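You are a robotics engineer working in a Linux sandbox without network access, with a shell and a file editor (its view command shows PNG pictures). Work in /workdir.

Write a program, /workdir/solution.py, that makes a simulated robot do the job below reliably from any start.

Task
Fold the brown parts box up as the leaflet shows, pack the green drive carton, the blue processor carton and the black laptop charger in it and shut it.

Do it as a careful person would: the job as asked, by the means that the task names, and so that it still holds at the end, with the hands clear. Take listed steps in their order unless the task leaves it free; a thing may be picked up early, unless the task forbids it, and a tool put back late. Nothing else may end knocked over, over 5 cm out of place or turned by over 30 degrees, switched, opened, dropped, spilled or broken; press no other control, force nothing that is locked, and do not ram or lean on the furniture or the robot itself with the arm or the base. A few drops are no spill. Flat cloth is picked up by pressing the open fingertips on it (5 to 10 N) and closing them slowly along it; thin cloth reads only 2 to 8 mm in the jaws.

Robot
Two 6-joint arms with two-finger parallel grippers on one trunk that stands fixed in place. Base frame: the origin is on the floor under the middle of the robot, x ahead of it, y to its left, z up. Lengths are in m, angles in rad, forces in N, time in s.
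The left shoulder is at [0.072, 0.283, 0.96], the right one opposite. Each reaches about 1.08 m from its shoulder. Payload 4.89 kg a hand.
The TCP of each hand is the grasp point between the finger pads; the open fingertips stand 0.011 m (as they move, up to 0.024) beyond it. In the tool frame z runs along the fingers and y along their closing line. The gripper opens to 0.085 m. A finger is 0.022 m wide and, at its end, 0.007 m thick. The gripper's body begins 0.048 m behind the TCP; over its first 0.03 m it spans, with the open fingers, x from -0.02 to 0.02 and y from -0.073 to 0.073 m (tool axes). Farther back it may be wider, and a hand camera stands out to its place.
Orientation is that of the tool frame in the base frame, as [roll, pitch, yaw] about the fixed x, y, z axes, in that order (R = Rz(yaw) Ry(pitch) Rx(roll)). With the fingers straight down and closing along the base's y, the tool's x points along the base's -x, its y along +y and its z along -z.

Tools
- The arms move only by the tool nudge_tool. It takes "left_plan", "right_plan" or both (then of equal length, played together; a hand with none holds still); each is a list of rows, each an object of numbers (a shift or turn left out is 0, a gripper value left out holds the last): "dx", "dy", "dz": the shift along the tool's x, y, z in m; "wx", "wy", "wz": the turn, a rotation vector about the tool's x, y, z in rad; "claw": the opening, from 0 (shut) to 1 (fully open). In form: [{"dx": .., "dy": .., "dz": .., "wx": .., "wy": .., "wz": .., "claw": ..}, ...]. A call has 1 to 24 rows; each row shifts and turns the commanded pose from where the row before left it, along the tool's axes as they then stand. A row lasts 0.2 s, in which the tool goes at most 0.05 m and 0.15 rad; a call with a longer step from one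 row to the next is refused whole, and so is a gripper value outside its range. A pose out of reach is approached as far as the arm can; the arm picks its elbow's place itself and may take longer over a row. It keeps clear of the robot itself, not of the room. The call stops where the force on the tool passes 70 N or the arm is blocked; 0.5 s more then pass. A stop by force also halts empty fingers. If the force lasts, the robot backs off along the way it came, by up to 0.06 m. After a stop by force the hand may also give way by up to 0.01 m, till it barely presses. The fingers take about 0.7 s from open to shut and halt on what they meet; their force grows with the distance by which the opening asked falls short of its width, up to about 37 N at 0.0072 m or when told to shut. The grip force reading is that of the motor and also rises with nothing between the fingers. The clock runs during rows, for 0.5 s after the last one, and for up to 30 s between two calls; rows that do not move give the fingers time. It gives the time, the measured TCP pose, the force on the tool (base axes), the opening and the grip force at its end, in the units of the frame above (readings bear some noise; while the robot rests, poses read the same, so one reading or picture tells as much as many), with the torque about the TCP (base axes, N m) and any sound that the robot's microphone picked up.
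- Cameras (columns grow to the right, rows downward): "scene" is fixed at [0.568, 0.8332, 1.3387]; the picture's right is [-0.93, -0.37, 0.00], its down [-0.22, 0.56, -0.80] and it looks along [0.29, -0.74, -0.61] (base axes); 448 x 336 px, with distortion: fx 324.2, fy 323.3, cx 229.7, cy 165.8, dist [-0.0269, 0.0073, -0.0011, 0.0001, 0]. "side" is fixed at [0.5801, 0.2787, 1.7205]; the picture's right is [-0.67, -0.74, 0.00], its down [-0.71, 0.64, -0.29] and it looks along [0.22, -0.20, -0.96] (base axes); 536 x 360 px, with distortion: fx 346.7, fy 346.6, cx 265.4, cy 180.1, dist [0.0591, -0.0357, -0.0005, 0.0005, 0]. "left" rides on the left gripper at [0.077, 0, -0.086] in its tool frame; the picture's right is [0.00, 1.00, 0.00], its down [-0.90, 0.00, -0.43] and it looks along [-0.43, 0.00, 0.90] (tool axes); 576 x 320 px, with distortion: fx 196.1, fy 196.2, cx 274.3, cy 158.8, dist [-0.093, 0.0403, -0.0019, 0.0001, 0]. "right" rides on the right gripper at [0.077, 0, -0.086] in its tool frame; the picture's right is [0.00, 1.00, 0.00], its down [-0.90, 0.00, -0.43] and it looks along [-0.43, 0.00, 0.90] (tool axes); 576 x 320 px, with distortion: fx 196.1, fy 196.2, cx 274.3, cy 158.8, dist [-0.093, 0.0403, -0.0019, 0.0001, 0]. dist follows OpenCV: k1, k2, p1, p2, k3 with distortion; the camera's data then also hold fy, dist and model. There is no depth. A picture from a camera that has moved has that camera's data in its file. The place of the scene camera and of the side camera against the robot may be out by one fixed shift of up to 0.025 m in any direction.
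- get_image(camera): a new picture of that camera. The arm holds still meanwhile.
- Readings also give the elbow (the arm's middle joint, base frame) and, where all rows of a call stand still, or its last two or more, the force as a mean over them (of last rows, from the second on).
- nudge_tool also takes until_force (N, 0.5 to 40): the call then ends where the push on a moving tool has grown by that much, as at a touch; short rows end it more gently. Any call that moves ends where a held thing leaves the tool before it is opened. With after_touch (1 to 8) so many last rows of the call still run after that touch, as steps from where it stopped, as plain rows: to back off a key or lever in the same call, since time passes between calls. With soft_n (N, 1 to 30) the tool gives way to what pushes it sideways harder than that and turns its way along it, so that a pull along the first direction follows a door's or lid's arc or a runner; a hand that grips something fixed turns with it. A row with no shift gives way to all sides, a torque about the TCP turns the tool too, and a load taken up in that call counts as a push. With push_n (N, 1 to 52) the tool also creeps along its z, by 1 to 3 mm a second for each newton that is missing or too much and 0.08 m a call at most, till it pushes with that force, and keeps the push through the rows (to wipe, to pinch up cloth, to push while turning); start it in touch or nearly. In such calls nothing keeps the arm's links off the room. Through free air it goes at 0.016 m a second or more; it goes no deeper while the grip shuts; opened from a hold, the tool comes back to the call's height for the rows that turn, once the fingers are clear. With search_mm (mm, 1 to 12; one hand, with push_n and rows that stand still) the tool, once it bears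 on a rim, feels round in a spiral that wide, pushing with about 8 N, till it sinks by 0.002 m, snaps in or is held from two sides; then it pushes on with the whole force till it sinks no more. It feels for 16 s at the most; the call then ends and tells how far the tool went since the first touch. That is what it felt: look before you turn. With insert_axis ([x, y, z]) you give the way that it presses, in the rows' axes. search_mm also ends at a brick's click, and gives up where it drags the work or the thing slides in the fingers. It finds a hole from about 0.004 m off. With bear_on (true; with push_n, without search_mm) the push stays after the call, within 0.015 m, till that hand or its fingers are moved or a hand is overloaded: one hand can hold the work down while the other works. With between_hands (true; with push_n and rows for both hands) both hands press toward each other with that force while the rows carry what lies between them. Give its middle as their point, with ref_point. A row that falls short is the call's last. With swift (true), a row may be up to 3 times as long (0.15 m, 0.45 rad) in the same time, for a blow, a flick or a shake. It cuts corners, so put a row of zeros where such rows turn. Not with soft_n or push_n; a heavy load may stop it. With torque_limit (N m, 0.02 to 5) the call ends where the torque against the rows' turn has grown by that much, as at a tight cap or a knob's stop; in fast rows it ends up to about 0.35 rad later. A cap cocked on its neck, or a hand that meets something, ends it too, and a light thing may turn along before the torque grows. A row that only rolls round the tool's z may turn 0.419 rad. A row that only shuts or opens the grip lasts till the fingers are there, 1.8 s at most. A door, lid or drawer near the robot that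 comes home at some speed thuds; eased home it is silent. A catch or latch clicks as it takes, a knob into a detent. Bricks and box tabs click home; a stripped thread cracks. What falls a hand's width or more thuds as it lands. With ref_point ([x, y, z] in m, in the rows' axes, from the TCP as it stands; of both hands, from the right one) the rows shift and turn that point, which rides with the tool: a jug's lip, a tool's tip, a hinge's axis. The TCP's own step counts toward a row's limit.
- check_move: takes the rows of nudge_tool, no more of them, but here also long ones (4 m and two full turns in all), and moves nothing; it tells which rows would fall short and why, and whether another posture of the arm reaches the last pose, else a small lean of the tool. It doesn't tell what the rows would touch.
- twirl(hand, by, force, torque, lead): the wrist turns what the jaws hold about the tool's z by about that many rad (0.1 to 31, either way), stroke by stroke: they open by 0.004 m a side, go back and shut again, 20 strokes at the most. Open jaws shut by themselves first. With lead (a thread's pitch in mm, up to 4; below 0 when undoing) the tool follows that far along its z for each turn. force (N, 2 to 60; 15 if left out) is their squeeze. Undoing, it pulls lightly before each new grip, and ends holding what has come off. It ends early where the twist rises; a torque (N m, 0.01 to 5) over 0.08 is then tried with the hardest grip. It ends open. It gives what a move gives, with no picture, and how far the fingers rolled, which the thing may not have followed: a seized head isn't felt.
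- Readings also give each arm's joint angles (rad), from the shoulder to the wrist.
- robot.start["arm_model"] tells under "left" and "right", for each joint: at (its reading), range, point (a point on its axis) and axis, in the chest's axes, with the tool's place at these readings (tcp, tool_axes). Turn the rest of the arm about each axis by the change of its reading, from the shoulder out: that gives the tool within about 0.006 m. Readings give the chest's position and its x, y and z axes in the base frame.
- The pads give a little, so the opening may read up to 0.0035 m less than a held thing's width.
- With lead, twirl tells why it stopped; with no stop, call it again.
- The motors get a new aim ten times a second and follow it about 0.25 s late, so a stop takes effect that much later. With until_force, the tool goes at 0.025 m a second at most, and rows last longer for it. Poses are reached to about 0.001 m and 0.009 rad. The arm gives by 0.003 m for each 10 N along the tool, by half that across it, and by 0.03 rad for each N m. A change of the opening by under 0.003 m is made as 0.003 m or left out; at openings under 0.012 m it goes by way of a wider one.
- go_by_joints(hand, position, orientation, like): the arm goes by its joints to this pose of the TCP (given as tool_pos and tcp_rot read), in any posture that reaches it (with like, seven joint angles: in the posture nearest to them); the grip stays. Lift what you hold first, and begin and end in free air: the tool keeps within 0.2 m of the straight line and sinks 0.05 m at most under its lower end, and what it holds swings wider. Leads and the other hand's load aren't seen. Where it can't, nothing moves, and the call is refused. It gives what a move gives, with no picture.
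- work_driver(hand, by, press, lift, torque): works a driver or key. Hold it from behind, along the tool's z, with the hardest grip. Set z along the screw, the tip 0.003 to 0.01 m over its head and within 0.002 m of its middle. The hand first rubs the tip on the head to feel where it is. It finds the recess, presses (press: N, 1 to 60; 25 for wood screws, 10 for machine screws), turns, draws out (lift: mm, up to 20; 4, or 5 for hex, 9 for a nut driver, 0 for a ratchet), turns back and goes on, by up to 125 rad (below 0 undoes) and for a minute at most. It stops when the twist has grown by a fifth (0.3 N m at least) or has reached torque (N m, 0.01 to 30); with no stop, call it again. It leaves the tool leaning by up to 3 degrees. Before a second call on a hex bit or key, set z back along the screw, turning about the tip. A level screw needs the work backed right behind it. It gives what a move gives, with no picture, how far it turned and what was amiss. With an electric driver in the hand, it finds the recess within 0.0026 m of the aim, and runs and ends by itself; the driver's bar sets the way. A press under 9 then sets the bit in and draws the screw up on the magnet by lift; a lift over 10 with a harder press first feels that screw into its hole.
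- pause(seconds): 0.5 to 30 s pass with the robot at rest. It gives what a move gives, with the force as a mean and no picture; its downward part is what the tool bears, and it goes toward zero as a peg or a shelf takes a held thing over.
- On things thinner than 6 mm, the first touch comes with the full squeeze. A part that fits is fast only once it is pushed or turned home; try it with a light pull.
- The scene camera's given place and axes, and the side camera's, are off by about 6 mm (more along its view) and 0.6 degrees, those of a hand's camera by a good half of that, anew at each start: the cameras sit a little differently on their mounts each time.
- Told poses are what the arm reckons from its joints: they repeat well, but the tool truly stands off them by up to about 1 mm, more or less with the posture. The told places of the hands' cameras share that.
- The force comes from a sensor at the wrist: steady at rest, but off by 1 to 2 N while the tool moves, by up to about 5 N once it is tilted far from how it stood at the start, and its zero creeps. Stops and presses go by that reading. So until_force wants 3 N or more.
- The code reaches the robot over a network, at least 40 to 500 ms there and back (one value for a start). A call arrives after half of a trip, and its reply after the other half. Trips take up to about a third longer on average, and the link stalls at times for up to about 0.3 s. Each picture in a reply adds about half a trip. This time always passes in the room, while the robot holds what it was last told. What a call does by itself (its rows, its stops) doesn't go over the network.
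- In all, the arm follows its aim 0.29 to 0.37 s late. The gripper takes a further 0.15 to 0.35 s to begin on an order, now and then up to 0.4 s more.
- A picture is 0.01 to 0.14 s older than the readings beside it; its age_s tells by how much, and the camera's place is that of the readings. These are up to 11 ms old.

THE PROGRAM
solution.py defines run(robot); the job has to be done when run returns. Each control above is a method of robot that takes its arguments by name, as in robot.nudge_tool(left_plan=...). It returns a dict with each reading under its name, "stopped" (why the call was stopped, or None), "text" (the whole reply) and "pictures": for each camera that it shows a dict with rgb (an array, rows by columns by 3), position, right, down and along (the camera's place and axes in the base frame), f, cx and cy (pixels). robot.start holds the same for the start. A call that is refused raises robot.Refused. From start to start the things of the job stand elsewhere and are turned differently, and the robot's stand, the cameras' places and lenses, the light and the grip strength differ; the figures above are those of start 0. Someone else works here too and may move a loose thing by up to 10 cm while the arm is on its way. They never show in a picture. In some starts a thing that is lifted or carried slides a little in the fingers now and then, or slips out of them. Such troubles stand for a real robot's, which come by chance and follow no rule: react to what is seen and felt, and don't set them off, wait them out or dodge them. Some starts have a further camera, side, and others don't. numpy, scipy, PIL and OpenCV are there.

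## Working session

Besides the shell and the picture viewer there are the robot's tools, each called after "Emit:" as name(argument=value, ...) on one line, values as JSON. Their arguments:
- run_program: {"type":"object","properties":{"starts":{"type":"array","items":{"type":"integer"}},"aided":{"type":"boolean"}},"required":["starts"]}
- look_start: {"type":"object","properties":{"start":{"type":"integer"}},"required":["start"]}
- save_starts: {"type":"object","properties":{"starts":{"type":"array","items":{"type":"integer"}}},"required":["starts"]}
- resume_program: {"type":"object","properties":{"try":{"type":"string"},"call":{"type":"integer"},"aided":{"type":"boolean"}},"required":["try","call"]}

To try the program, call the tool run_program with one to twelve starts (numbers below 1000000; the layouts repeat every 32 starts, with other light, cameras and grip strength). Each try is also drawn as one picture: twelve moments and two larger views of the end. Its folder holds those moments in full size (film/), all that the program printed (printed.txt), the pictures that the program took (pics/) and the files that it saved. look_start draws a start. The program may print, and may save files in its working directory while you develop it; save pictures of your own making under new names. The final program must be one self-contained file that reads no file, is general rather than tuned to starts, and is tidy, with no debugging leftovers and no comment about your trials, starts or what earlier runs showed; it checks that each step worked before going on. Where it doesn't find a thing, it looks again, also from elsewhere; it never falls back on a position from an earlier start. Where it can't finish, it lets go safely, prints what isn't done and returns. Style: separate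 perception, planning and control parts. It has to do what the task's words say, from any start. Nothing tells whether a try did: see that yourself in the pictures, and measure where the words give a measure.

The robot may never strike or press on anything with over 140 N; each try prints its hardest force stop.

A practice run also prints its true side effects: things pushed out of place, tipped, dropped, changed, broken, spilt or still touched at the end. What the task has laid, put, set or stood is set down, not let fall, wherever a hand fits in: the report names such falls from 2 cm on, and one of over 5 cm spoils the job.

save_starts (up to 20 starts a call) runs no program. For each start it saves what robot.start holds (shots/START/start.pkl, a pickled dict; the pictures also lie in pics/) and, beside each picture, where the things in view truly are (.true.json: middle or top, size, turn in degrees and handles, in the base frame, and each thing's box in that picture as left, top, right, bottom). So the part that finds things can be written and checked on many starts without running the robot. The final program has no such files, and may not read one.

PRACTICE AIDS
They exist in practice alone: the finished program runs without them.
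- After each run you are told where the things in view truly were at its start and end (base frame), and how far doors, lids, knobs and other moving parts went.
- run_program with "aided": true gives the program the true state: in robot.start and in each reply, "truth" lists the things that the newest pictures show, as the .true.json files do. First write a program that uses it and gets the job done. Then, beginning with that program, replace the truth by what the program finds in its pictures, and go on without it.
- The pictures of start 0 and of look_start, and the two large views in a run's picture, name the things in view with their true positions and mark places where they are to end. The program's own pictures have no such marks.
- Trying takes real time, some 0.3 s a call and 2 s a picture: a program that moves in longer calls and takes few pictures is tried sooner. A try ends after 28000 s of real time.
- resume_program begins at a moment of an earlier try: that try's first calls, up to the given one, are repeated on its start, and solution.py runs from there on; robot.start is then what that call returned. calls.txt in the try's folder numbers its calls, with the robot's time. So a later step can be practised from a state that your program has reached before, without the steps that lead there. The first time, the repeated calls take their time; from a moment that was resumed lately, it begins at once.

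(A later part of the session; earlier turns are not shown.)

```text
truly, at the end (base frame, m): brown parts box middle [0.686, 0.112, 0.741], turned 1.0 degrees; green drive carton middle [0.646, 0.113, 0.752], turned 90.0 degrees; brown parts box inside top [0.686, 0.114, 0.743], turned 1.0 degrees; blue processor carton middle [0.716, 0.144, 0.753], turned -180.0 degrees; black laptop charger middle [0.715, 0.084, 0.756], turned 1.0 degrees; brown parts box wall top middle [0.687, 0.039, 0.793], turned to 81.4 degrees (shut 90.0, open 0.0); brown parts box lid flap middle [0.687, 0.047, 0.772], turned to 87.5 degrees (shut 90.0, open 0.0); brown parts box front wall middle [0.687, 0.035, 0.767], turned to 89.5 degrees (shut 90.0, open 0.0); brown parts box inner wall middle [0.687, 0.043, 0.768], turned to 97.7 degrees (shut 90.0, open 0.0); brown parts box lid middle [0.686, 0.119, 0.793], turned to 92.2 degrees (shut 90.0, open 0.0); brown parts box left front ear middle [0.625, 0.038, 0.767], turned to 89.6 degrees (shut 90.0, open 0.0); brown parts box right front ear middle [0.749, 0.04, 0.767], turned to 89.6 degrees (shut 90.0, open 0.0); brown parts box left lid wing middle [0.6, 0.115, 0.773], turned to 92.5 degrees (shut 90.0, open 0.0); brown parts box right lid wing middle [0.773, 0.117, 0.773], turned to 91.2 degrees (shut 90.0, open 0.0); brown parts box left side middle [0.595, 0.111, 0.767], turned to 90.2 degrees (shut 90.0, open 0.0); brown parts box right side middle [0.777, 0.113, 0.767], turned to 90.6 degrees (shut 90.0, open 0.0)
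truly, parts that move: brown parts box left lid wing turns from 90 (shut) to 0 (open) degrees: 0 at the start, -4.8 to 154.6 on the way, 92.5 at the end; brown parts box lid turns from 90 (shut) to 0 (open) degrees: -0 at the start, -0.9 to 92.2 on the way, 92.2 at the end; brown parts box lid flap turns from 90 (shut) to 0 (open) degrees: 0 at the start, 0 to 135.3 on the way, 87.5 at the end; brown parts box left back ear turns from 90 (shut) to 0 (open) degrees: 0 at the start, -41.3 to 165.9 on the way, 89.3 at the end; brown parts box back wall turns from 90 (shut) to 0 (open) degrees: -0 at the start, -0.2 to 90.5 on the way, 90.5 at the end; brown parts box right lid wing turns from 90 (shut) to 0 (open) degrees: 0 at the start, 0 to 152.5 on the way, 91.2 at the end; brown parts box left side turns from 90 (shut) to 0 (open) degrees: 0 at the start, -2.2 to 149.8 on the way, 90.2 at the end; brown parts box right back ear turns from 90 (shut) to 0 (open) degrees: 0 at the start, -56.4 to 167.1 on the way, 90 at the end
Trying again, as the thing slipped out of the fingers.
Trying again, as the thing slipped out of the fingers.
Trying again, as the thing slipped out of the fingers.
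The box is folded, packed and shut.

start 87617: the program ran to its end; ended at 825 s after 328 calls; force stops 0; side effects: none; picture: runs/064_start87617/film.png
truly, at the start (base frame, m): brown parts box middle [0.744, 0.273, 0.741], turned -20.0 degrees; green drive carton middle [0.823, -0.026, 0.749], turned 39.0 degrees; brown parts box inside top [0.745, 0.275, 0.743], turned -20.0 degrees; blue processor carton middle [0.633, 0.035, 0.75], turned -87.0 degrees; black laptop charger middle [0.95, -0.028, 0.753], turned 105.0 degrees; large fan rotor middle [0.91, -0.28, 0.961], turned to 0.0 degrees (shut 0.0, open 360.0); large case fan middle [0.91, -0.28, 0.96], turned -90.0 degrees; brown parts box left back ear middle [0.668, 0.408, 0.741], turned to 0.0 degrees (shut 90.0, open 0.0); brown parts box left lid wing middle [0.712, 0.5, 0.741], turned to 0.0 degrees (shut 90.0, open 0.0); brown parts box left side middle [0.634, 0.313, 0.741], turned to 0.0 degrees (shut 90.0, open 0.0); brown parts box back wall middle [0.779, 0.369, 0.741], turned to -0.0 degrees (shut 90.0, open 0.0); brown parts box lid middle [0.811, 0.461, 0.741], turned to 0.0 degrees (shut 90.0, open 0.0); dirty fan middle [0.66, 0.66, 0.752], turned -90.0 degrees; small fan rotor middle [0.91, -0.42, 0.961], turned to 0.0 degrees (shut 0.0, open 360.0); small case fan middle [0.91, -0.42, 0.96], turned -90.0 degrees; brown parts box lid flap middle [0.842, 0.548, 0.741], turned to 0.0 degrees (shut 90.0, open 0.0)
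truly, at the end (base frame, m): brown parts box middle [0.686, 0.203, 0.741], turned 0.0 degrees; green drive carton middle [0.646, 0.203, 0.752], turned 90.0 degrees; brown parts box inside top [0.686, 0.205, 0.743], turned 0.0 degrees; blue processor carton middle [0.716, 0.235, 0.753], turned -90.0 degrees; black laptop charger middle [0.715, 0.174, 0.756], turned 179.0 degrees; brown parts box wall top middle [0.686, 0.129, 0.793], turned to 82.1 degrees (shut 90.0, open 0.0); brown parts box lid flap middle [0.686, 0.138, 0.772], turned to 87.3 degrees (shut 90.0, open 0.0); brown parts box front wall middle [0.686, 0.126, 0.767], turned to 89.5 degrees (shut 90.0, open 0.0); brown parts box inner wall middle [0.686, 0.133, 0.768], turned to 97.0 degrees (shut 90.0, open 0.0); brown parts box lid middle [0.686, 0.21, 0.793], turned to 92.4 degrees (shut 90.0, open 0.0); brown parts box right front ear middle [0.748, 0.13, 0.767], turned to 89.6 degrees (shut 90.0, open 0.0); brown parts box left front ear middle [0.624, 0.129, 0.767], turned to 89.6 degrees (shut 90.0, open 0.0); brown parts box right lid wing middle [0.773, 0.207, 0.773], turned to 90.7 degrees (shut 90.0, open 0.0); brown parts box left lid wing middle [0.599, 0.207, 0.773], turned to 92.1 degrees (shut 90.0, open 0.0); brown parts box right side middle [0.777, 0.203, 0.767], turned to 90.6 degrees (shut 90.0, open 0.0); brown parts box left side middle [0.594, 0.203, 0.767], turned to 90.3 degrees (shut 90.0, open 0.0)
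truly, parts that move: large fan rotor turns from 0 (shut) to 360 (open) degrees: 0 at the start, 0 to 0 on the way, 0 at the end; brown parts box left back ear turns from 90 (shut) to 0 (open) degrees: 0 at the start, -44.1 to 165.8 on the way, 89.3 at the end; brown parts box left lid wing turns from 90 (shut) to 0 (open) degrees: 0 at the start, -3.6 to 154 on the way, 92.1 at the end; brown parts box left side turns from 90 (shut) to 0 (open) degrees: 0 at the start, -1.5 to 150.5 on the way, 90.3 at the end; brown parts box back wall turns from 90 (shut) to 0 (open) degrees: -0 at the start, -0 to 90.5 on the way, 90.3 at the end; brown parts box lid turns from 90 (shut) to 0 (open) degrees: 0 at the start, -0.9 to 92.4 on the way, 92.4 at the end; small fan rotor turns from 0 (shut) to 360 (open) degrees: 0 at the start, 0 to 0 on the way, 0 at the end; brown parts box lid flap turns from 90 (shut) to 0 (open) degrees: 0 at the start, 0 to 135.8 on the way, 87.3 at the end
The box is folded, packed and shut.

start 323045: the program ran to its end; ended at 928 s after 396 calls; force stops 0; side effects: none; picture: runs/064_start323045/film.png
truly, at the start (base frame, m): brown parts box middle [0.77, 0.124, 0.741], turned -157.0 degrees; green drive carton middle [0.811, -0.252, 0.749], turned 66.0 degrees; brown parts box inside top [0.77, 0.122, 0.743], turned -157.0 degrees; blue processor carton middle [0.674, -0.224, 0.75], turned 155.0 degrees; black laptop charger middle [0.956, -0.229, 0.753], turned 14.0 degrees; brown parts box right front ear middle [0.622, 0.172, 0.741], turned to -0.0 degrees (shut 90.0, open 0.0); brown parts box inner wall middle [0.707, 0.271, 0.741], turned to -0.0 degrees (shut 90.0, open 0.0); brown parts box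 wall top middle [0.718, 0.244, 0.741], turned to -0.0 degrees (shut 90.0, open 0.0); brown parts box front wall middle [0.73, 0.218, 0.741], turned to -0.0 degrees (shut 90.0, open 0.0); brown parts box right side middle [0.662, 0.078, 0.741], turned to 0.0 degrees (shut 90.0, open 0.0); dirty fan middle [0.66, 0.46, 0.752], turned -90.0 degrees; brown parts box left front ear middle [0.837, 0.264, 0.741], turned to -0.0 degrees (shut 90.0, open 0.0); brown parts box right lid wing middle [0.751, -0.104, 0.741], turned to 0.0 degrees (shut 90.0, open 0.0); brown parts box left side middle [0.877, 0.17, 0.741], turned to 0.0 degrees (shut 90.0, open 0.0); brown parts box right back ear middle [0.702, -0.016, 0.741], turned to 0.0 degrees (shut 90.0, open 0.0); brown parts box back wall middle [0.81, 0.03, 0.741], turned to -0.0 degrees (shut 90.0, open 0.0)
truly, at the end (base frame, m): brown parts box middle [0.686, 0.056, 0.741], turned 0.0 degrees; green drive carton middle [0.644, 0.058, 0.752], turned 90.0 degrees; brown parts box inside top [0.686, 0.058, 0.743], turned 0.0 degrees; blue processor carton middle [0.715, 0.089, 0.753], turned -179.0 degrees; black laptop charger middle [0.716, 0.028, 0.756], turned -180.0 degrees; brown parts box wall top middle [0.686, -0.017, 0.793], turned to 81.3 degrees (shut 90.0, open 0.0); brown parts box lid flap middle [0.686, -0.009, 0.773], turned to 87.7 degrees (shut 90.0, open 0.0); brown parts box front wall middle [0.686, -0.021, 0.767], turned to 89.5 degrees (shut 90.0, open 0.0); brown parts box inner wall middle [0.686, -0.013, 0.768], turned to 97.8 degrees (shut 90.0, open 0.0); brown parts box lid middle [0.686, 0.063, 0.793], turned to 91.9 degrees (shut 90.0, open 0.0); brown parts box right front ear middle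 [0.748, -0.017, 0.767], turned to 89.6 degrees (shut 90.0, open 0.0); brown parts box left front ear middle [0.624, -0.017, 0.767], turned to 89.6 degrees (shut 90.0, open 0.0); brown parts box left lid wing middle [0.6, 0.06, 0.774], turned to 92.1 degrees (shut 90.0, open 0.0); brown parts box right lid wing middle [0.772, 0.06, 0.774], turned to 91.6 degrees (shut 90.0, open 0.0); brown parts box right side middle [0.777, 0.056, 0.767], turned to 90.6 degrees (shut 90.0, open 0.0); brown parts box left side middle [0.595, 0.056, 0.767], turned to 90.7 degrees (shut 90.0, open 0.0)
truly, parts that move: brown parts box right front ear turns from 90 (shut) to 0 (open) degrees: -0 at the start, -50.5 to 166.4 on the way, 89.6 at the end; brown parts box inner wall turns from 90 (shut) to 0 (open) degrees: -0 at the start, -0 to 111.5 on the way, 97.8 at the end; brown parts box wall top turns from 90 (shut) to 0 (open) degrees: -0 at the start, -0 to 98.6 on the way, 81.3 at the end; brown parts box front wall turns from 90 (shut) to 0 (open) degrees: -0 at the start, -0.1 to 90.8 on the way, 89.5 at the end; brown parts box right side turns from 90 (shut) to 0 (open) degrees: 0 at the start, 0 to 152.3 on the way, 90.6 at the end; brown parts box left front ear turns from 90 (shut) to 0 (open) degrees: -0 at the start, -49.5 to 162.5 on the way, 89.6 at the end; brown parts box right lid wing turns from 90 (shut) to 0 (open) degrees: 0 at the start, 0 to 153.1 on the way, 91.6 at the end; brown parts box left side turns from 90 (shut) to 0 (open) degrees: 0 at the start, -2.7 to 152 on the way, 90.7 at the end
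The box is folded, packed and shut.

start 468406: the program ran to its end; ended at 830 s after 331 calls; force stops 0; side effects: none; picture: runs/064_start468406/film.png
truly, at the start (base frame, m): brown parts box middle [0.798, 0.018, 0.741], turned 9.0 degrees; green drive carton middle [0.859, -0.237, 0.749], turned 29.0 degrees; brown parts box inside top [0.797, 0.019, 0.743], turned 9.0 degrees; blue processor carton middle [0.74, -0.237, 0.75], turned -58.0 degrees; black laptop charger middle [0.968, -0.248, 0.753], turned 83.0 degrees; brown parts box left back ear middle [0.666, 0.1, 0.741], turned to 0.0 degrees (shut 90.0, open 0.0); brown parts box left lid wing middle [0.661, 0.201, 0.741], turned to 0.0 degrees (shut 90.0, open 0.0); brown parts box left side middle [0.682, 0.0, 0.741], turned to 0.0 degrees (shut 90.0, open 0.0); brown parts box back wall middle [0.782, 0.119, 0.741], turned to -0.0 degrees (shut 90.0, open 0.0); brown parts box lid middle [0.767, 0.215, 0.741], turned to 0.0 degrees (shut 90.0, open 0.0); brown parts box left front ear middle [0.698, -0.102, 0.741], turned to -0.0 degrees (shut 90.0, open 0.0); brown parts box lid flap middle [0.752, 0.306, 0.741], turned to 0.0 degrees (shut 90.0, open 0.0); brown parts box front wall middle [0.814, -0.083, 0.741], turned to -0.0 degrees (shut 90.0, open 0.0); brown parts box inner wall middle [0.822, -0.14, 0.741], turned to -0.0 degrees (shut 90.0, open 0.0); brown parts box right lid wing middle [0.871, 0.234, 0.741], turned to 0.0 degrees (shut 90.0, open 0.0); brown parts box right back ear middle [0.897, 0.136, 0.741], turned to 0.0 degrees (shut 90.0, open 0.0)
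truly, at the end (base frame, m): brown parts box middle [0.736, 0.066, 0.741], turned 0.0 degrees; green drive carton middle [0.695, 0.068, 0.752], turned 90.0 degrees; brown parts box inside top [0.736, 0.068, 0.743], turned 0.0 degrees; blue processor carton middle [0.765, 0.098, 0.753], turned -1.0 degrees; black laptop charger middle [0.764, 0.037, 0.756], turned 179.0 degrees; brown parts box wall top middle [0.736, -0.007, 0.793], turned to 81.1 degrees (shut 90.0, open 0.0); brown parts box lid flap middle [0.736, 0.001, 0.773], turned to 87.7 degrees (shut 90.0, open 0.0); brown parts box front wall middle [0.736, -0.011, 0.767], turned to 89.5 degrees (shut 90.0, open 0.0); brown parts box inner wall middle [0.736, -0.004, 0.768], turned to 98.0 degrees (shut 90.0, open 0.0); brown parts box lid middle [0.736, 0.073, 0.793], turned to 92.0 degrees (shut 90.0, open 0.0); brown parts box right front ear middle [0.798, -0.007, 0.767], turned to 89.6 degrees (shut 90.0, open 0.0); brown parts box left front ear middle [0.674, -0.007, 0.767], turned to 89.6 degrees (shut 90.0, open 0.0); brown parts box right lid wing middle [0.823, 0.07, 0.774], turned to 91.2 degrees (shut 90.0, open 0.0); brown parts box left lid wing middle [0.65, 0.07, 0.774], turned to 91.7 degrees (shut 90.0, open 0.0); brown parts box right side middle [0.827, 0.066, 0.767], turned to 90.6 degrees (shut 90.0, open 0.0); brown parts box left side middle [0.645, 0.066, 0.767], turned to 90.2 degrees (shut 90.0, open 0.0)
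truly, parts that move: brown parts box left back ear turns from 90 (shut) to 0 (open) degrees: 0 at the start, -41.8 to 165.8 on the way, 89 at the end; brown parts box left lid wing turns from 90 (shut) to 0 (open) degrees: 0 at the start, -4.8 to 153.4 on the way, 91.7 at the end; brown parts box left side turns from 90 (shut) to 0 (open) degrees: 0 at the start, -2.7 to 150 on the way, 90.2 at the end; brown parts box back wall turns from 90 (shut) to 0 (open) degrees: -0 at the start, -0 to 90.5 on the way, 90.4 at the end; brown parts box lid turns from 90 (shut) to 0 (open) degrees: 0 at the start, -0.9 to 92.2 on the way, 92 at the end; brown parts box left front ear turns from 90 (shut) to 0 (open) degrees: -0 at the start, -41.9 to 161.3 on the way, 89.6 at the end; brown parts box lid flap turns from 90 (shut) to 0 (open) degrees: 0 at the start, 0 to 136.5 on the way, 87.7 at the end; brown parts box front wall turns from 90 (shut) to 0 (open) degrees: -0 at the start, -0 to 90.7 on the way, 89.5 at the end
The box is folded, packed and shut.

start 946723: the program ran to its end; ended at 924 s after 326 calls; force stops 0; side effects: none; picture: runs/064_start946723/film.png
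truly, at the start (base frame, m): brown parts box middle [0.71, 0.208, 0.741], turned 10.0 degrees; green drive carton middle [0.714, -0.051, 0.749], turned -19.0 degrees; brown parts box inside top [0.709, 0.21, 0.743], turned 10.0 degrees; blue processor carton middle [0.657, -0.142, 0.75], turned 90.0 degrees; black laptop charger middle [0.844, -0.049, 0.753], turned 5.0 degrees; brown parts box lid middle [0.676, 0.405, 0.741], turned to -0.0 degrees (shut 90.0, open 0.0); brown parts box left lid wing middle [0.571, 0.39, 0.741], turned to 0.0 degrees (shut 90.0, open 0.0); brown parts box lid flap middle [0.66, 0.496, 0.741], turned to 0.0 degrees (shut 90.0, open 0.0); brown parts box back wall middle [0.692, 0.309, 0.741], turned to -0.0 degrees (shut 90.0, open 0.0); brown parts box left back ear middle [0.577, 0.289, 0.741], turned to 0.0 degrees (shut 90.0, open 0.0); brown parts box right lid wing middle [0.78, 0.426, 0.741], turned to 0.0 degrees (shut 90.0, open 0.0); brown parts box right back ear middle [0.808, 0.328, 0.741], turned to 0.0 degrees (shut 90.0, open 0.0); dirty fan middle [0.66, 0.61, 0.752], turned -90.0 degrees; brown parts box left side middle [0.594, 0.188, 0.741], turned to 0.0 degrees (shut 90.0, open 0.0); large fan rotor middle [0.91, -0.33, 0.961], turned to 0.0 degrees (shut 0.0, open 360.0); large case fan middle [0.91, -0.33, 0.96], turned -90.0 degrees
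truly, at the end (base frame, m): brown parts box middle [0.687, 0.121, 0.741], turned 0.0 degrees; green drive carton middle [0.646, 0.123, 0.752], turned 90.0 degrees; brown parts box inside top [0.687, 0.123, 0.743], turned 0.0 degrees; blue processor carton middle [0.716, 0.154, 0.753], turned 180.0 degrees; black laptop charger middle [0.716, 0.093, 0.756], turned 180.0 degrees; brown parts box wall top middle [0.687, 0.048, 0.793], turned to 80.5 degrees (shut 90.0, open 0.0); brown parts box lid flap middle [0.687, 0.056, 0.772], turned to 87.5 degrees (shut 90.0, open 0.0); brown parts box front wall middle [0.687, 0.045, 0.767], turned to 89.5 degrees (shut 90.0, open 0.0); brown parts box inner wall middle [0.687, 0.052, 0.769], turned to 98.5 degrees (shut 90.0, open 0.0); brown parts box lid middle [0.687, 0.129, 0.793], turned to 92.2 degrees (shut 90.0, open 0.0); brown parts box right front ear middle [0.749, 0.048, 0.767], turned to 89.6 degrees (shut 90.0, open 0.0); brown parts box left front ear middle [0.625, 0.048, 0.767], turned to 89.6 degrees (shut 90.0, open 0.0); brown parts box left lid wing middle [0.601, 0.125, 0.773], turned to 92.6 degrees (shut 90.0, open 0.0); brown parts box right lid wing middle [0.773, 0.125, 0.773], turned to 91.9 degrees (shut 90.0, open 0.0); brown parts box right side middle [0.778, 0.121, 0.767], turned to 90.7 degrees (shut 90.0, open 0.0); brown parts box left side middle [0.596, 0.122, 0.767], turned to 90.6 degrees (shut 90.0, open 0.0)
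truly, parts that move: brown parts box lid turns from 90 (shut) to 0 (open) degrees: -0 at the start, -0.7 to 92.2 on the way, 92.2 at the end; brown parts box left lid wing turns from 90 (shut) to 0 (open) degrees: 0 at the start, -5.9 to 154.7 on the way, 92.6 at the end; brown parts box lid flap turns from 90 (shut) to 0 (open) degrees: 0 at the start, 0 to 135.4 on the way, 87.5 at the end; brown parts box back wall turns from 90 (shut) to 0 (open) degrees: -0 at the start, -0.1 to 90.5 on the way, 90.5 at the end; brown parts box left back ear turns from 90 (shut) to 0 (open) degrees: 0 at the start, -47.8 to 165.2 on the way, 89.9 at the end; brown parts box right lid wing turns from 90 (shut) to 0 (open) degrees: 0 at the start, 0 to 153.6 on the way, 91.9 at the end; brown parts box right back ear turns from 90 (shut) to 0 (open) degrees: 0 at the start, -62.3 to 167.6 on the way, 91.3 at the end; brown parts box left side turns from 90 (shut) to 0 (open) degrees: 0 at the start, -3.1 to 151.5 on the way, 90.6 at the end
Trying again, as the fingers don't get round the blue processor carton.
The box is folded, packed and shut.

start 885913: the program ran to its end; ended at 868 s after 348 calls; force stops 0; side effects: none; picture: runs/064_start885913/film.png
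truly, at the start (base frame, m): brown parts box middle [0.796, 0.127, 0.741], turned 25.0 degrees; green drive carton middle [0.966, -0.112, 0.749], turned -86.0 degrees; brown parts box inside top [0.796, 0.128, 0.743], turned 25.0 degrees; blue processor carton middle [0.753, -0.178, 0.75], turned -54.0 degrees; black laptop charger middle [0.884, -0.171, 0.753], turned -21.0 degrees; large fan rotor middle [0.91, -0.43, 0.961], turned to 0.0 degrees (shut 0.0, open 360.0); large case fan middle [0.91, -0.43, 0.96], turned -90.0 degrees; brown parts box lid middle [0.712, 0.307, 0.741], turned to 0.0 degrees (shut 90.0, open 0.0); brown parts box left lid wing middle [0.614, 0.265, 0.741], turned to 0.0 degrees (shut 90.0, open 0.0); brown parts box back wall middle [0.753, 0.219, 0.741], turned to -0.0 degrees (shut 90.0, open 0.0); brown parts box lid flap middle [0.673, 0.391, 0.741], turned to 0.0 degrees (shut 90.0, open 0.0); brown parts box left back ear middle [0.647, 0.17, 0.741], turned to 0.0 degrees (shut 90.0, open 0.0); brown parts box right lid wing middle [0.807, 0.355, 0.741], turned to 0.0 degrees (shut 90.0, open 0.0); brown parts box right back ear middle [0.859, 0.268, 0.741], turned to 0.0 degrees (shut 90.0, open 0.0); small case fan middle [0.91, -0.57, 0.96], turned -90.0 degrees; brown parts box left front ear middle [0.733, -0.016, 0.741], turned to -0.0 degrees (shut 90.0, open 0.0)
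truly, at the end (base frame, m): brown parts box middle [0.687, 0.095, 0.741], turned 0.0 degrees; green drive carton middle [0.645, 0.098, 0.752], turned -91.0 degrees; brown parts box inside top [0.687, 0.097, 0.743], turned 0.0 degrees; blue processor carton middle [0.715, 0.129, 0.753], turned 0.0 degrees; black laptop charger middle [0.714, 0.068, 0.756], turned -1.0 degrees; brown parts box wall top middle [0.686, 0.022, 0.793], turned to 80.7 degrees (shut 90.0, open 0.0); brown parts box lid flap middle [0.686, 0.03, 0.772], turned to 87.6 degrees (shut 90.0, open 0.0); brown parts box front wall middle [0.686, 0.018, 0.767], turned to 89.5 degrees (shut 90.0, open 0.0); brown parts box inner wall middle [0.686, 0.026, 0.768], turned to 98.4 degrees (shut 90.0, open 0.0); brown parts box lid middle [0.687, 0.102, 0.793], turned to 92.1 degrees (shut 90.0, open 0.0); brown parts box left front ear middle [0.624, 0.022, 0.767], turned to 89.6 degrees (shut 90.0, open 0.0); brown parts box right front ear middle [0.748, 0.021, 0.767], turned to 89.6 degrees (shut 90.0, open 0.0); brown parts box left lid wing middle [0.6, 0.1, 0.773], turned to 92.4 degrees (shut 90.0, open 0.0); brown parts box right lid wing middle [0.773, 0.099, 0.773], turned to 91.1 degrees (shut 90.0, open 0.0); brown parts box right side middle [0.778, 0.095, 0.767], turned to 90.6 degrees (shut 90.0, open 0.0); brown parts box left side middle [0.595, 0.096, 0.767], turned to 90.5 degrees (shut 90.0, open 0.0)
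truly, parts that move: large fan rotor turns from 0 (shut) to 360 (open) degrees: 0 at the start, 0 to 0 on the way, 0 at the end; brown parts box lid turns from 90 (shut) to 0 (open) degrees: 0 at the start, -0.6 to 92.2 on the way, 92.1 at the end; brown parts box left lid wing turns from 90 (shut) to 0 (open) degrees: 0 at the start, -4.3 to 154.4 on the way, 92.4 at the end; brown parts box back wall turns from 90 (shut) to 0 (open) degrees: -0 at the start, -0.1 to 90.5 on the way, 90.5 at the end; brown parts box lid flap turns from 90 (shut) to 0 (open) degrees: 0 at the start, 0 to 136.5 on the way, 87.6 at the end; brown parts box left back ear turns from 90 (shut) to 0 (open) degrees: 0 at the start, -48.2 to 166.2 on the way, 89.8 at the end; brown parts box right lid wing turns from 90 (shut) to 0 (open) degrees: 0 at the start, 0 to 152.3 on the way, 91.1 at the end; brown parts box right back ear turns from 90 (shut) to 0 (open) degrees: 0 at the start, -49.1 to 167 on the way, 90.2 at the end
The box is folded, packed and shut.
```

View /workdir/runs/064_start911970/film.png

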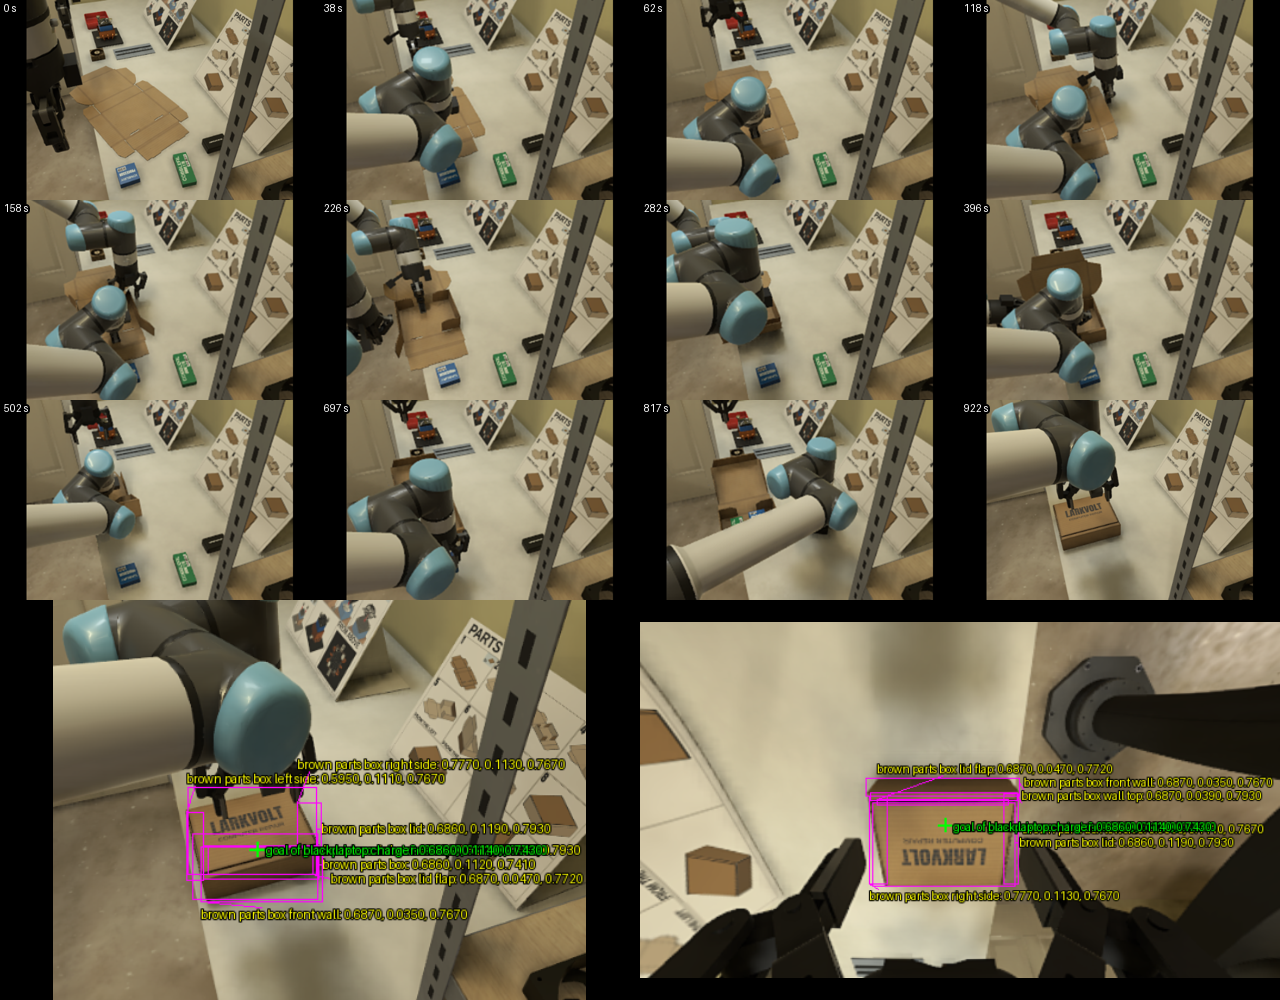

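Emit:
run_program(starts=[714964,517007,714598,810765,483440,129031,786360,726869,251571,116146,4987])

```text
start 714964: the program ran to its end; ended at 804 s after 326 calls; force stops 0; side effects: none; picture: runs/065_start714964/film.png
truly, at the start (base frame, m): brown parts box middle [0.764, 0.114, 0.741], turned 17.0 degrees; green drive carton middle [0.689, -0.139, 0.749], turned 159.0 degrees; brown parts box inside top [0.764, 0.115, 0.743], turned 17.0 degrees; blue processor carton middle [0.908, -0.082, 0.75], turned 29.0 degrees; black laptop charger middle [0.904, -0.159, 0.753], turned 3.0 degrees; brown parts box left lid wing middle [0.604, 0.277, 0.741], turned to 0.0 degrees (shut 90.0, open 0.0); brown parts box lid middle [0.707, 0.305, 0.741], turned to 0.0 degrees (shut 90.0, open 0.0); brown parts box left back ear middle [0.623, 0.177, 0.741], turned to 0.0 degrees (shut 90.0, open 0.0); brown parts box back wall middle [0.735, 0.212, 0.741], turned to -0.0 degrees (shut 90.0, open 0.0); brown parts box lid flap middle [0.68, 0.393, 0.741], turned to 0.0 degrees (shut 90.0, open 0.0); brown parts box left side middle [0.652, 0.08, 0.741], turned to 0.0 degrees (shut 90.0, open 0.0); brown parts box right lid wing middle [0.808, 0.338, 0.741], turned to 0.0 degrees (shut 90.0, open 0.0); brown parts box right back ear middle [0.847, 0.245, 0.741], turned to 0.0 degrees (shut 90.0, open 0.0); large fan rotor middle [0.91, -0.38, 0.961], turned to 0.0 degrees (shut 0.0, open 360.0); large case fan middle [0.91, -0.38, 0.96], turned -90.0 degrees; brown parts box right side middle [0.876, 0.148, 0.741], turned to 0.0 degrees (shut 90.0, open 0.0)
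truly, at the end (base frame, m): brown parts box middle [0.687, 0.114, 0.741], turned 0.0 degrees; green drive carton middle [0.647, 0.116, 0.752], turned -90.0 degrees; brown parts box inside top [0.687, 0.116, 0.743], turned 0.0 degrees; blue processor carton middle [0.717, 0.147, 0.753], turned 90.0 degrees; black laptop charger middle [0.716, 0.085, 0.756], turned 179.0 degrees; brown parts box wall top middle [0.687, 0.041, 0.793], turned to 82.5 degrees (shut 90.0, open 0.0); brown parts box lid flap middle [0.687, 0.049, 0.774], turned to 88.0 degrees (shut 90.0, open 0.0); brown parts box front wall middle [0.687, 0.037, 0.767], turned to 89.5 degrees (shut 90.0, open 0.0); brown parts box inner wall middle [0.687, 0.044, 0.768], turned to 96.6 degrees (shut 90.0, open 0.0); brown parts box lid middle [0.687, 0.121, 0.794], turned to 91.6 degrees (shut 90.0, open 0.0); brown parts box right front ear middle [0.749, 0.041, 0.767], turned to 89.6 degrees (shut 90.0, open 0.0); brown parts box left front ear middle [0.625, 0.041, 0.767], turned to 89.6 degrees (shut 90.0, open 0.0); brown parts box right lid wing middle [0.774, 0.118, 0.774], turned to 90.7 degrees (shut 90.0, open 0.0); brown parts box left lid wing middle [0.601, 0.118, 0.774], turned to 92.0 degrees (shut 90.0, open 0.0); brown parts box right side middle [0.778, 0.114, 0.767], turned to 90.6 degrees (shut 90.0, open 0.0); brown parts box left side middle [0.596, 0.114, 0.767], turned to 90.5 degrees (shut 90.0, open 0.0)
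truly, parts that move: brown parts box left lid wing turns from 90 (shut) to 0 (open) degrees: 0 at the start, -4 to 153.9 on the way, 92 at the end; brown parts box lid turns from 90 (shut) to 0 (open) degrees: 0 at the start, -0.9 to 92.2 on the way, 91.6 at the end; brown parts box left back ear turns from 90 (shut) to 0 (open) degrees: 0 at the start, -49.5 to 165.3 on the way, 88.6 at the end; brown parts box back wall turns from 90 (shut) to 0 (open) degrees: -0 at the start, -0.1 to 90.5 on the way, 90.4 at the end; brown parts box lid flap turns from 90 (shut) to 0 (open) degrees: 0 at the start, 0 to 135.9 on the way, 88 at the end; brown parts box left side turns from 90 (shut) to 0 (open) degrees: 0 at the start, -2.5 to 152 on the way, 90.5 at the end; brown parts box right lid wing turns from 90 (shut) to 0 (open) degrees: 0 at the start, 0 to 151.8 on the way, 90.7 at the end; brown parts box right back ear turns from 90 (shut) to 0 (open) degrees: 0 at the start, -55.6 to 165.9 on the way, 96.5 at the end
The box is folded, packed and shut.

start 517007: the program ran to its end; ended at 794 s after 315 calls; force stops 0; side effects: none; picture: runs/065_start517007/film.png
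truly, at the start (base frame, m): brown parts box middle [0.789, 0.116, 0.741], turned 12.0 degrees; green drive carton middle [0.808, -0.161, 0.749], turned 83.0 degrees; brown parts box inside top [0.789, 0.118, 0.743], turned 12.0 degrees; blue processor carton middle [0.728, -0.162, 0.75], turned 92.0 degrees; black laptop charger middle [0.924, -0.169, 0.753], turned 103.0 degrees; brown parts box left back ear middle [0.654, 0.192, 0.741], turned to 0.0 degrees (shut 90.0, open 0.0); brown parts box left lid wing middle [0.644, 0.293, 0.741], turned to 0.0 degrees (shut 90.0, open 0.0); brown parts box left side middle [0.675, 0.092, 0.741], turned to 0.0 degrees (shut 90.0, open 0.0); brown parts box lid middle [0.749, 0.311, 0.741], turned to 0.0 degrees (shut 90.0, open 0.0); brown parts box back wall middle [0.769, 0.216, 0.741], turned to -0.0 degrees (shut 90.0, open 0.0); large fan rotor middle [0.96, -0.43, 0.961], turned to 0.0 degrees (shut 0.0, open 360.0); large case fan middle [0.96, -0.43, 0.96], turned -90.0 degrees; brown parts box lid flap middle [0.731, 0.402, 0.741], turned to 0.0 degrees (shut 90.0, open 0.0); brown parts box left front ear middle [0.695, -0.008, 0.741], turned to -0.0 degrees (shut 90.0, open 0.0); small fan rotor middle [0.96, -0.57, 0.961], turned to 0.0 degrees (shut 0.0, open 360.0); small case fan middle [0.96, -0.57, 0.96], turned -90.0 degrees
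truly, at the end (base frame, m): brown parts box middle [0.736, 0.1, 0.741], turned 0.0 degrees; green drive carton middle [0.694, 0.104, 0.752], turned 90.0 degrees; brown parts box inside top [0.736, 0.102, 0.743], turned 0.0 degrees; blue processor carton middle [0.764, 0.134, 0.753], turned 90.0 degrees; black laptop charger middle [0.765, 0.073, 0.756], turned -180.0 degrees; brown parts box wall top middle [0.736, 0.027, 0.793], turned to 82.3 degrees (shut 90.0, open 0.0); brown parts box lid flap middle [0.736, 0.035, 0.772], turned to 87.5 degrees (shut 90.0, open 0.0); brown parts box front wall middle [0.736, 0.024, 0.767], turned to 89.5 degrees (shut 90.0, open 0.0); brown parts box inner wall middle [0.736, 0.031, 0.768], turned to 96.9 degrees (shut 90.0, open 0.0); brown parts box lid middle [0.736, 0.108, 0.793], turned to 92.2 degrees (shut 90.0, open 0.0); brown parts box right front ear middle [0.798, 0.027, 0.767], turned to 89.6 degrees (shut 90.0, open 0.0); brown parts box left front ear middle [0.674, 0.027, 0.767], turned to 89.6 degrees (shut 90.0, open 0.0); brown parts box right lid wing middle [0.822, 0.105, 0.773], turned to 92.0 degrees (shut 90.0, open 0.0); brown parts box left lid wing middle [0.65, 0.104, 0.773], turned to 92.4 degrees (shut 90.0, open 0.0); brown parts box right side middle [0.827, 0.101, 0.767], turned to 90.6 degrees (shut 90.0, open 0.0); brown parts box left side middle [0.645, 0.1, 0.767], turned to 90.3 degrees (shut 90.0, open 0.0)
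truly, parts that move: brown parts box left back ear turns from 90 (shut) to 0 (open) degrees: 0 at the start, -45.9 to 165.9 on the way, 89.3 at the end; brown parts box left lid wing turns from 90 (shut) to 0 (open) degrees: 0 at the start, -4.2 to 154.4 on the way, 92.4 at the end; brown parts box left side turns from 90 (shut) to 0 (open) degrees: 0 at the start, -2.1 to 151 on the way, 90.3 at the end; brown parts box lid turns from 90 (shut) to 0 (open) degrees: 0 at the start, -0.8 to 92.2 on the way, 92.2 at the end; brown parts box back wall turns from 90 (shut) to 0 (open) degrees: -0 at the start, -0 to 90.5 on the way, 90.3 at the end; large fan rotor turns from 0 (shut) to 360 (open) degrees: 0 at the start, 0 to 0 on the way, 0 at the end; brown parts box lid flap turns from 90 (shut) to 0 (open) degrees: 0 at the start, 0 to 136.5 on the way, 87.5 at the end; brown parts box left front ear turns from 90 (shut) to 0 (open) degrees: -0 at the start, -46 to 162.4 on the way, 89.6 at the end
The box is folded, packed and shut.

start 714598: the program ran to its end; ended at 838 s after 318 calls; force stops 0; side effects: none; picture: runs/065_start714598/film.png
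truly, at the start (base frame, m): brown parts box middle [0.832, 0.158, 0.741], turned -12.0 degrees; green drive carton middle [0.858, -0.091, 0.749], turned 109.0 degrees; brown parts box inside top [0.832, 0.16, 0.743], turned -12.0 degrees; blue processor carton middle [0.676, 0.003, 0.75], turned 85.0 degrees; black laptop charger middle [0.747, -0.088, 0.753], turned -23.0 degrees; large fan rotor middle [0.96, -0.33, 0.961], turned to 0.0 degrees (shut 0.0, open 360.0); large case fan middle [0.96, -0.33, 0.96], turned -90.0 degrees; brown parts box left back ear middle [0.739, 0.282, 0.741], turned to 0.0 degrees (shut 90.0, open 0.0); brown parts box left lid wing middle [0.77, 0.378, 0.741], turned to 0.0 degrees (shut 90.0, open 0.0); brown parts box left side middle [0.717, 0.182, 0.741], turned to 0.0 degrees (shut 90.0, open 0.0); brown parts box inner wall middle [0.799, 0.002, 0.741], turned to -0.0 degrees (shut 90.0, open 0.0); small fan rotor middle [0.96, -0.47, 0.961], turned to 0.0 degrees (shut 0.0, open 360.0); small case fan middle [0.96, -0.47, 0.96], turned -90.0 degrees; brown parts box wall top middle [0.805, 0.03, 0.741], turned to -0.0 degrees (shut 90.0, open 0.0); brown parts box left front ear middle [0.696, 0.082, 0.741], turned to -0.0 degrees (shut 90.0, open 0.0); brown parts box back wall middle [0.853, 0.258, 0.741], turned to -0.0 degrees (shut 90.0, open 0.0)
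truly, at the end (base frame, m): brown parts box middle [0.738, 0.169, 0.741], turned 0.0 degrees; green drive carton middle [0.7, 0.169, 0.752], turned 89.0 degrees; brown parts box inside top [0.738, 0.17, 0.743], turned 0.0 degrees; blue processor carton middle [0.769, 0.201, 0.753], turned 89.0 degrees; black laptop charger middle [0.768, 0.141, 0.756], turned 0.0 degrees; brown parts box wall top middle [0.737, 0.095, 0.793], turned to 81.2 degrees (shut 90.0, open 0.0); brown parts box lid flap middle [0.738, 0.103, 0.772], turned to 87.5 degrees (shut 90.0, open 0.0); brown parts box front wall middle [0.737, 0.092, 0.767], turned to 89.5 degrees (shut 90.0, open 0.0); brown parts box inner wall middle [0.738, 0.099, 0.768], turned to 97.9 degrees (shut 90.0, open 0.0); brown parts box lid middle [0.738, 0.176, 0.793], turned to 92.2 degrees (shut 90.0, open 0.0); brown parts box right front ear middle [0.799, 0.095, 0.767], turned to 89.6 degrees (shut 90.0, open 0.0); brown parts box left front ear middle [0.675, 0.096, 0.767], turned to 89.6 degrees (shut 90.0, open 0.0); brown parts box left lid wing middle [0.652, 0.173, 0.773], turned to 92.5 degrees (shut 90.0, open 0.0); brown parts box right lid wing middle [0.825, 0.172, 0.773], turned to 90.9 degrees (shut 90.0, open 0.0); brown parts box right side middle [0.829, 0.168, 0.767], turned to 90.5 degrees (shut 90.0, open 0.0); brown parts box left side middle [0.647, 0.169, 0.767], turned to 90.4 degrees (shut 90.0, open 0.0)
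truly, parts that move: large fan rotor turns from 0 (shut) to 360 (open) degrees: 0 at the start, 0 to 0 on the way, 0 at the end; brown parts box left back ear turns from 90 (shut) to 0 (open) degrees: 0 at the start, -44.6 to 164.6 on the way, 89.3 at the end; brown parts box left lid wing turns from 90 (shut) to 0 (open) degrees: 0 at the start, -4.3 to 154.6 on the way, 92.5 at the end; brown parts box left side turns from 90 (shut) to 0 (open) degrees: 0 at the start, -2 to 150.7 on the way, 90.4 at the end; brown parts box inner wall turns from 90 (shut) to 0 (open) degrees: -0 at the start, -0 to 111 on the way, 97.9 at the end; small fan rotor turns from 0 (shut) to 360 (open) degrees: 0 at the start, 0 to 0 on the way, 0 at the end; brown parts box wall top turns from 90 (shut) to 0 (open) degrees: -0 at the start, -0 to 98.6 on the way, 81.2 at the end; brown parts box left front ear turns from 90 (shut) to 0 (open) degrees: -0 at the start, -44.7 to 161.5 on the way, 89.6 at the end
The box is folded, packed and shut.

start 810765: the program ran to its end; ended at 880 s after 353 calls; force stops 0; side effects: none; picture: runs/065_start810765/film.png
truly, at the start (base frame, m): brown parts box middle [0.77, 0.171, 0.741], turned -38.0 degrees; green drive carton middle [0.912, -0.074, 0.749], turned -28.0 degrees; brown parts box inside top [0.771, 0.173, 0.743], turned -38.0 degrees; blue processor carton middle [0.672, -0.025, 0.75], turned -38.0 degrees; black laptop charger middle [0.706, -0.123, 0.753], turned 149.0 degrees; brown parts box left back ear middle [0.739, 0.323, 0.741], turned to 0.0 degrees (shut 90.0, open 0.0); brown parts box left side middle [0.677, 0.243, 0.741], turned to 0.0 degrees (shut 90.0, open 0.0); brown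 parts box left lid wing middle [0.809, 0.397, 0.741], turned to 0.0 degrees (shut 90.0, open 0.0); brown parts box back wall middle [0.832, 0.253, 0.741], turned to -0.0 degrees (shut 90.0, open 0.0); brown parts box left front ear middle [0.615, 0.161, 0.741], turned to -0.0 degrees (shut 90.0, open 0.0); brown parts box lid middle [0.892, 0.33, 0.741], turned to 0.0 degrees (shut 90.0, open 0.0); large fan rotor middle [0.96, -0.33, 0.961], turned to 0.0 degrees (shut 0.0, open 360.0); large case fan middle [0.96, -0.33, 0.96], turned -90.0 degrees; brown parts box front wall middle [0.708, 0.09, 0.741], turned to -0.0 degrees (shut 90.0, open 0.0); brown parts box wall top middle [0.69, 0.067, 0.741], turned to -0.0 degrees (shut 90.0, open 0.0); brown parts box lid flap middle [0.948, 0.403, 0.741], turned to 0.0 degrees (shut 90.0, open 0.0)
truly, at the end (base frame, m): brown parts box middle [0.736, 0.15, 0.741], turned 0.0 degrees; green drive carton middle [0.696, 0.151, 0.752], turned 90.0 degrees; brown parts box inside top [0.736, 0.152, 0.743], turned 0.0 degrees; blue processor carton middle [0.765, 0.182, 0.753], turned 0.0 degrees; black laptop charger middle [0.766, 0.12, 0.756], turned 179.0 degrees; brown parts box wall top middle [0.736, 0.077, 0.793], turned to 80.2 degrees (shut 90.0, open 0.0); brown parts box lid flap middle [0.736, 0.085, 0.773], turned to 88.0 degrees (shut 90.0, open 0.0); brown parts box front wall middle [0.736, 0.073, 0.767], turned to 89.5 degrees (shut 90.0, open 0.0); brown parts box inner wall middle [0.736, 0.081, 0.769], turned to 98.8 degrees (shut 90.0, open 0.0); brown parts box lid middle [0.736, 0.157, 0.793], turned to 91.6 degrees (shut 90.0, open 0.0); brown parts box right front ear middle [0.798, 0.077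, 0.767], turned to 89.6 degrees (shut 90.0, open 0.0); brown parts box left front ear middle [0.674, 0.077, 0.767], turned to 89.6 degrees (shut 90.0, open 0.0); brown parts box right lid wing middle [0.823, 0.154, 0.774], turned to 91.0 degrees (shut 90.0, open 0.0); brown parts box left lid wing middle [0.65, 0.154, 0.774], turned to 92.1 degrees (shut 90.0, open 0.0); brown parts box right side middle [0.827, 0.15, 0.767], turned to 90.4 degrees (shut 90.0, open 0.0); brown parts box left side middle [0.645, 0.15, 0.767], turned to 90.5 degrees (shut 90.0, open 0.0)
truly, parts that move: brown parts box left back ear turns from 90 (shut) to 0 (open) degrees: 0 at the start, -49.6 to 164.4 on the way, 95.5 at the end; brown parts box left side turns from 90 (shut) to 0 (open) degrees: 0 at the start, -3.2 to 152 on the way, 90.5 at the end; brown parts box left lid wing turns from 90 (shut) to 0 (open) degrees: 0 at the start, -4.3 to 154 on the way, 92.1 at the end; brown parts box back wall turns from 90 (shut) to 0 (open) degrees: -0 at the start, -0 to 90.6 on the way, 90.5 at the end; brown parts box left front ear turns from 90 (shut) to 0 (open) degrees: -0 at the start, -49.6 to 160.2 on the way, 89.6 at the end; brown parts box lid turns from 90 (shut) to 0 (open) degrees: 0 at the start, -0.8 to 92.2 on the way, 91.6 at the end; large fan rotor turns from 0 (shut) to 360 (open) degrees: 0 at the start, 0 to 0 on the way, 0 at the end; brown parts box front wall turns from 90 (shut) to 0 (open) degrees: -0 at the start, -0 to 90.6 on the way, 89.5 at the end
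Trying again, as the thing slipped out of the fingers.
The box is folded, packed and shut.

start 483440: the program ran to its end; ended at 960 s after 361 calls; force stops 0; side effects: none; picture: runs/065_start483440/film.png
truly, at the start (base frame, m): brown parts box middle [0.819, 0.166, 0.741], turned 8.0 degrees; green drive carton middle [0.723, -0.124, 0.749], turned -11.0 degrees; brown parts box inside top [0.819, 0.168, 0.743], turned 8.0 degrees; blue processor carton middle [0.714, -0.035, 0.75], turned 77.0 degrees; black laptop charger middle [0.899, -0.094, 0.753], turned 152.0 degrees; brown parts box left back ear middle [0.69, 0.252, 0.741], turned to 0.0 degrees (shut 90.0, open 0.0); brown parts box left lid wing middle [0.687, 0.353, 0.741], turned to 0.0 degrees (shut 90.0, open 0.0); brown parts box left front ear middle [0.717, 0.05, 0.741], turned to -0.0 degrees (shut 90.0, open 0.0); brown parts box left side middle [0.703, 0.151, 0.741], turned to 0.0 degrees (shut 90.0, open 0.0); large fan rotor middle [0.91, -0.38, 0.961], turned to 0.0 degrees (shut 0.0, open 360.0); large case fan middle [0.91, -0.38, 0.96], turned -90.0 degrees; brown parts box lid middle [0.793, 0.364, 0.741], turned to 0.0 degrees (shut 90.0, open 0.0); brown parts box back wall middle [0.806, 0.268, 0.741], turned to -0.0 degrees (shut 90.0, open 0.0); brown parts box inner wall middle [0.84, 0.008, 0.741], turned to -0.0 degrees (shut 90.0, open 0.0); dirty fan middle [0.66, 0.56, 0.752], turned -90.0 degrees; brown parts box lid flap middle [0.781, 0.456, 0.741], turned to 0.0 degrees (shut 90.0, open 0.0)
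truly, at the end (base frame, m): brown parts box middle [0.687, 0.134, 0.741], turned 0.0 degrees; green drive carton middle [0.648, 0.137, 0.752], turned 90.0 degrees; brown parts box inside top [0.687, 0.136, 0.743], turned 0.0 degrees; blue processor carton middle [0.718, 0.167, 0.753], turned 90.0 degrees; black laptop charger middle [0.718, 0.106, 0.756], turned 180.0 degrees; brown parts box wall top middle [0.688, 0.061, 0.793], turned to 80.6 degrees (shut 90.0, open 0.0); brown parts box lid flap middle [0.688, 0.069, 0.773], turned to 87.9 degrees (shut 90.0, open 0.0); brown parts box front wall middle [0.688, 0.057, 0.767], turned to 89.5 degrees (shut 90.0, open 0.0); brown parts box inner wall middle [0.688, 0.065, 0.769], turned to 98.5 degrees (shut 90.0, open 0.0); brown parts box lid middle [0.687, 0.141, 0.793], turned to 91.8 degrees (shut 90.0, open 0.0); brown parts box right front ear middle [0.75, 0.061, 0.767], turned to 89.6 degrees (shut 90.0, open 0.0); brown parts box left front ear middle [0.626, 0.061, 0.767], turned to 89.6 degrees (shut 90.0, open 0.0); brown parts box right lid wing middle [0.773, 0.138, 0.774], turned to 92.9 degrees (shut 90.0, open 0.0); brown parts box left lid wing middle [0.601, 0.138, 0.774], turned to 92.4 degrees (shut 90.0, open 0.0); brown parts box right side middle [0.779, 0.135, 0.767], turned to 90.4 degrees (shut 90.0, open 0.0); brown parts box left side middle [0.596, 0.134, 0.767], turned to 90.3 degrees (shut 90.0, open 0.0)
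truly, parts that move: brown parts box left back ear turns from 90 (shut) to 0 (open) degrees: 0 at the start, -48.4 to 167 on the way, 90.4 at the end; brown parts box left lid wing turns from 90 (shut) to 0 (open) degrees: 0 at the start, -4.6 to 154.5 on the way, 92.4 at the end; brown parts box left front ear turns from 90 (shut) to 0 (open) degrees: -0 at the start, -48.4 to 160 on the way, 89.6 at the end; brown parts box left side turns from 90 (shut) to 0 (open) degrees: 0 at the start, -2.1 to 151.7 on the way, 90.3 at the end; large fan rotor turns from 0 (shut) to 360 (open) degrees: 0 at the start, 0 to 0 on the way, 0 at the end; brown parts box lid turns from 90 (shut) to 0 (open) degrees: 0 at the start, -1 to 92.2 on the way, 91.8 at the end; brown parts box back wall turns from 90 (shut) to 0 (open) degrees: -0 at the start, -0 to 90.6 on the way, 90.5 at the end; brown parts box inner wall turns from 90 (shut) to 0 (open) degrees: -0 at the start, -0 to 109.4 on the way, 98.5 at the end
Trying again, as the thing slipped out of the fingers.
Trying again, as the thing slipped out of the fingers.
The box is folded, packed and shut.

start 129031: the program ran to its end; ended at 875 s after 346 calls; force stops 0; side effects: none; picture: runs/065_start129031/film.png
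truly, at the start (base frame, m): brown parts box middle [0.744, 0.159, 0.741], turned 32.0 degrees; green drive carton middle [0.773, -0.107, 0.749], turned 114.0 degrees; brown parts box inside top [0.743, 0.161, 0.743], turned 32.0 degrees; blue processor carton middle [0.661, -0.112, 0.75], turned -100.0 degrees; black laptop charger middle [0.871, -0.137, 0.753], turned 171.0 degrees; brown parts box left back ear middle [0.591, 0.183, 0.741], turned to 0.0 degrees (shut 90.0, open 0.0); brown parts box left lid wing middle [0.546, 0.274, 0.741], turned to 0.0 degrees (shut 90.0, open 0.0); brown parts box back wall middle [0.69, 0.246, 0.741], turned to -0.0 degrees (shut 90.0, open 0.0); brown parts box lid middle [0.638, 0.328, 0.741], turned to -0.0 degrees (shut 90.0, open 0.0); brown parts box left side middle [0.645, 0.097, 0.741], turned to 0.0 degrees (shut 90.0, open 0.0); brown parts box lid flap middle [0.589, 0.406, 0.741], turned to 0.0 degrees (shut 90.0, open 0.0); large fan rotor middle [0.91, -0.38, 0.961], turned to 0.0 degrees (shut 0.0, open 360.0); large case fan middle [0.91, -0.38, 0.96], turned -90.0 degrees; brown parts box right lid wing middle [0.727, 0.387, 0.741], turned to 0.0 degrees (shut 90.0, open 0.0); brown parts box right back ear middle [0.789, 0.307, 0.741], turned to 0.0 degrees (shut 90.0, open 0.0); brown parts box left front ear middle [0.7, 0.01, 0.741], turned to -0.0 degrees (shut 90.0, open 0.0)
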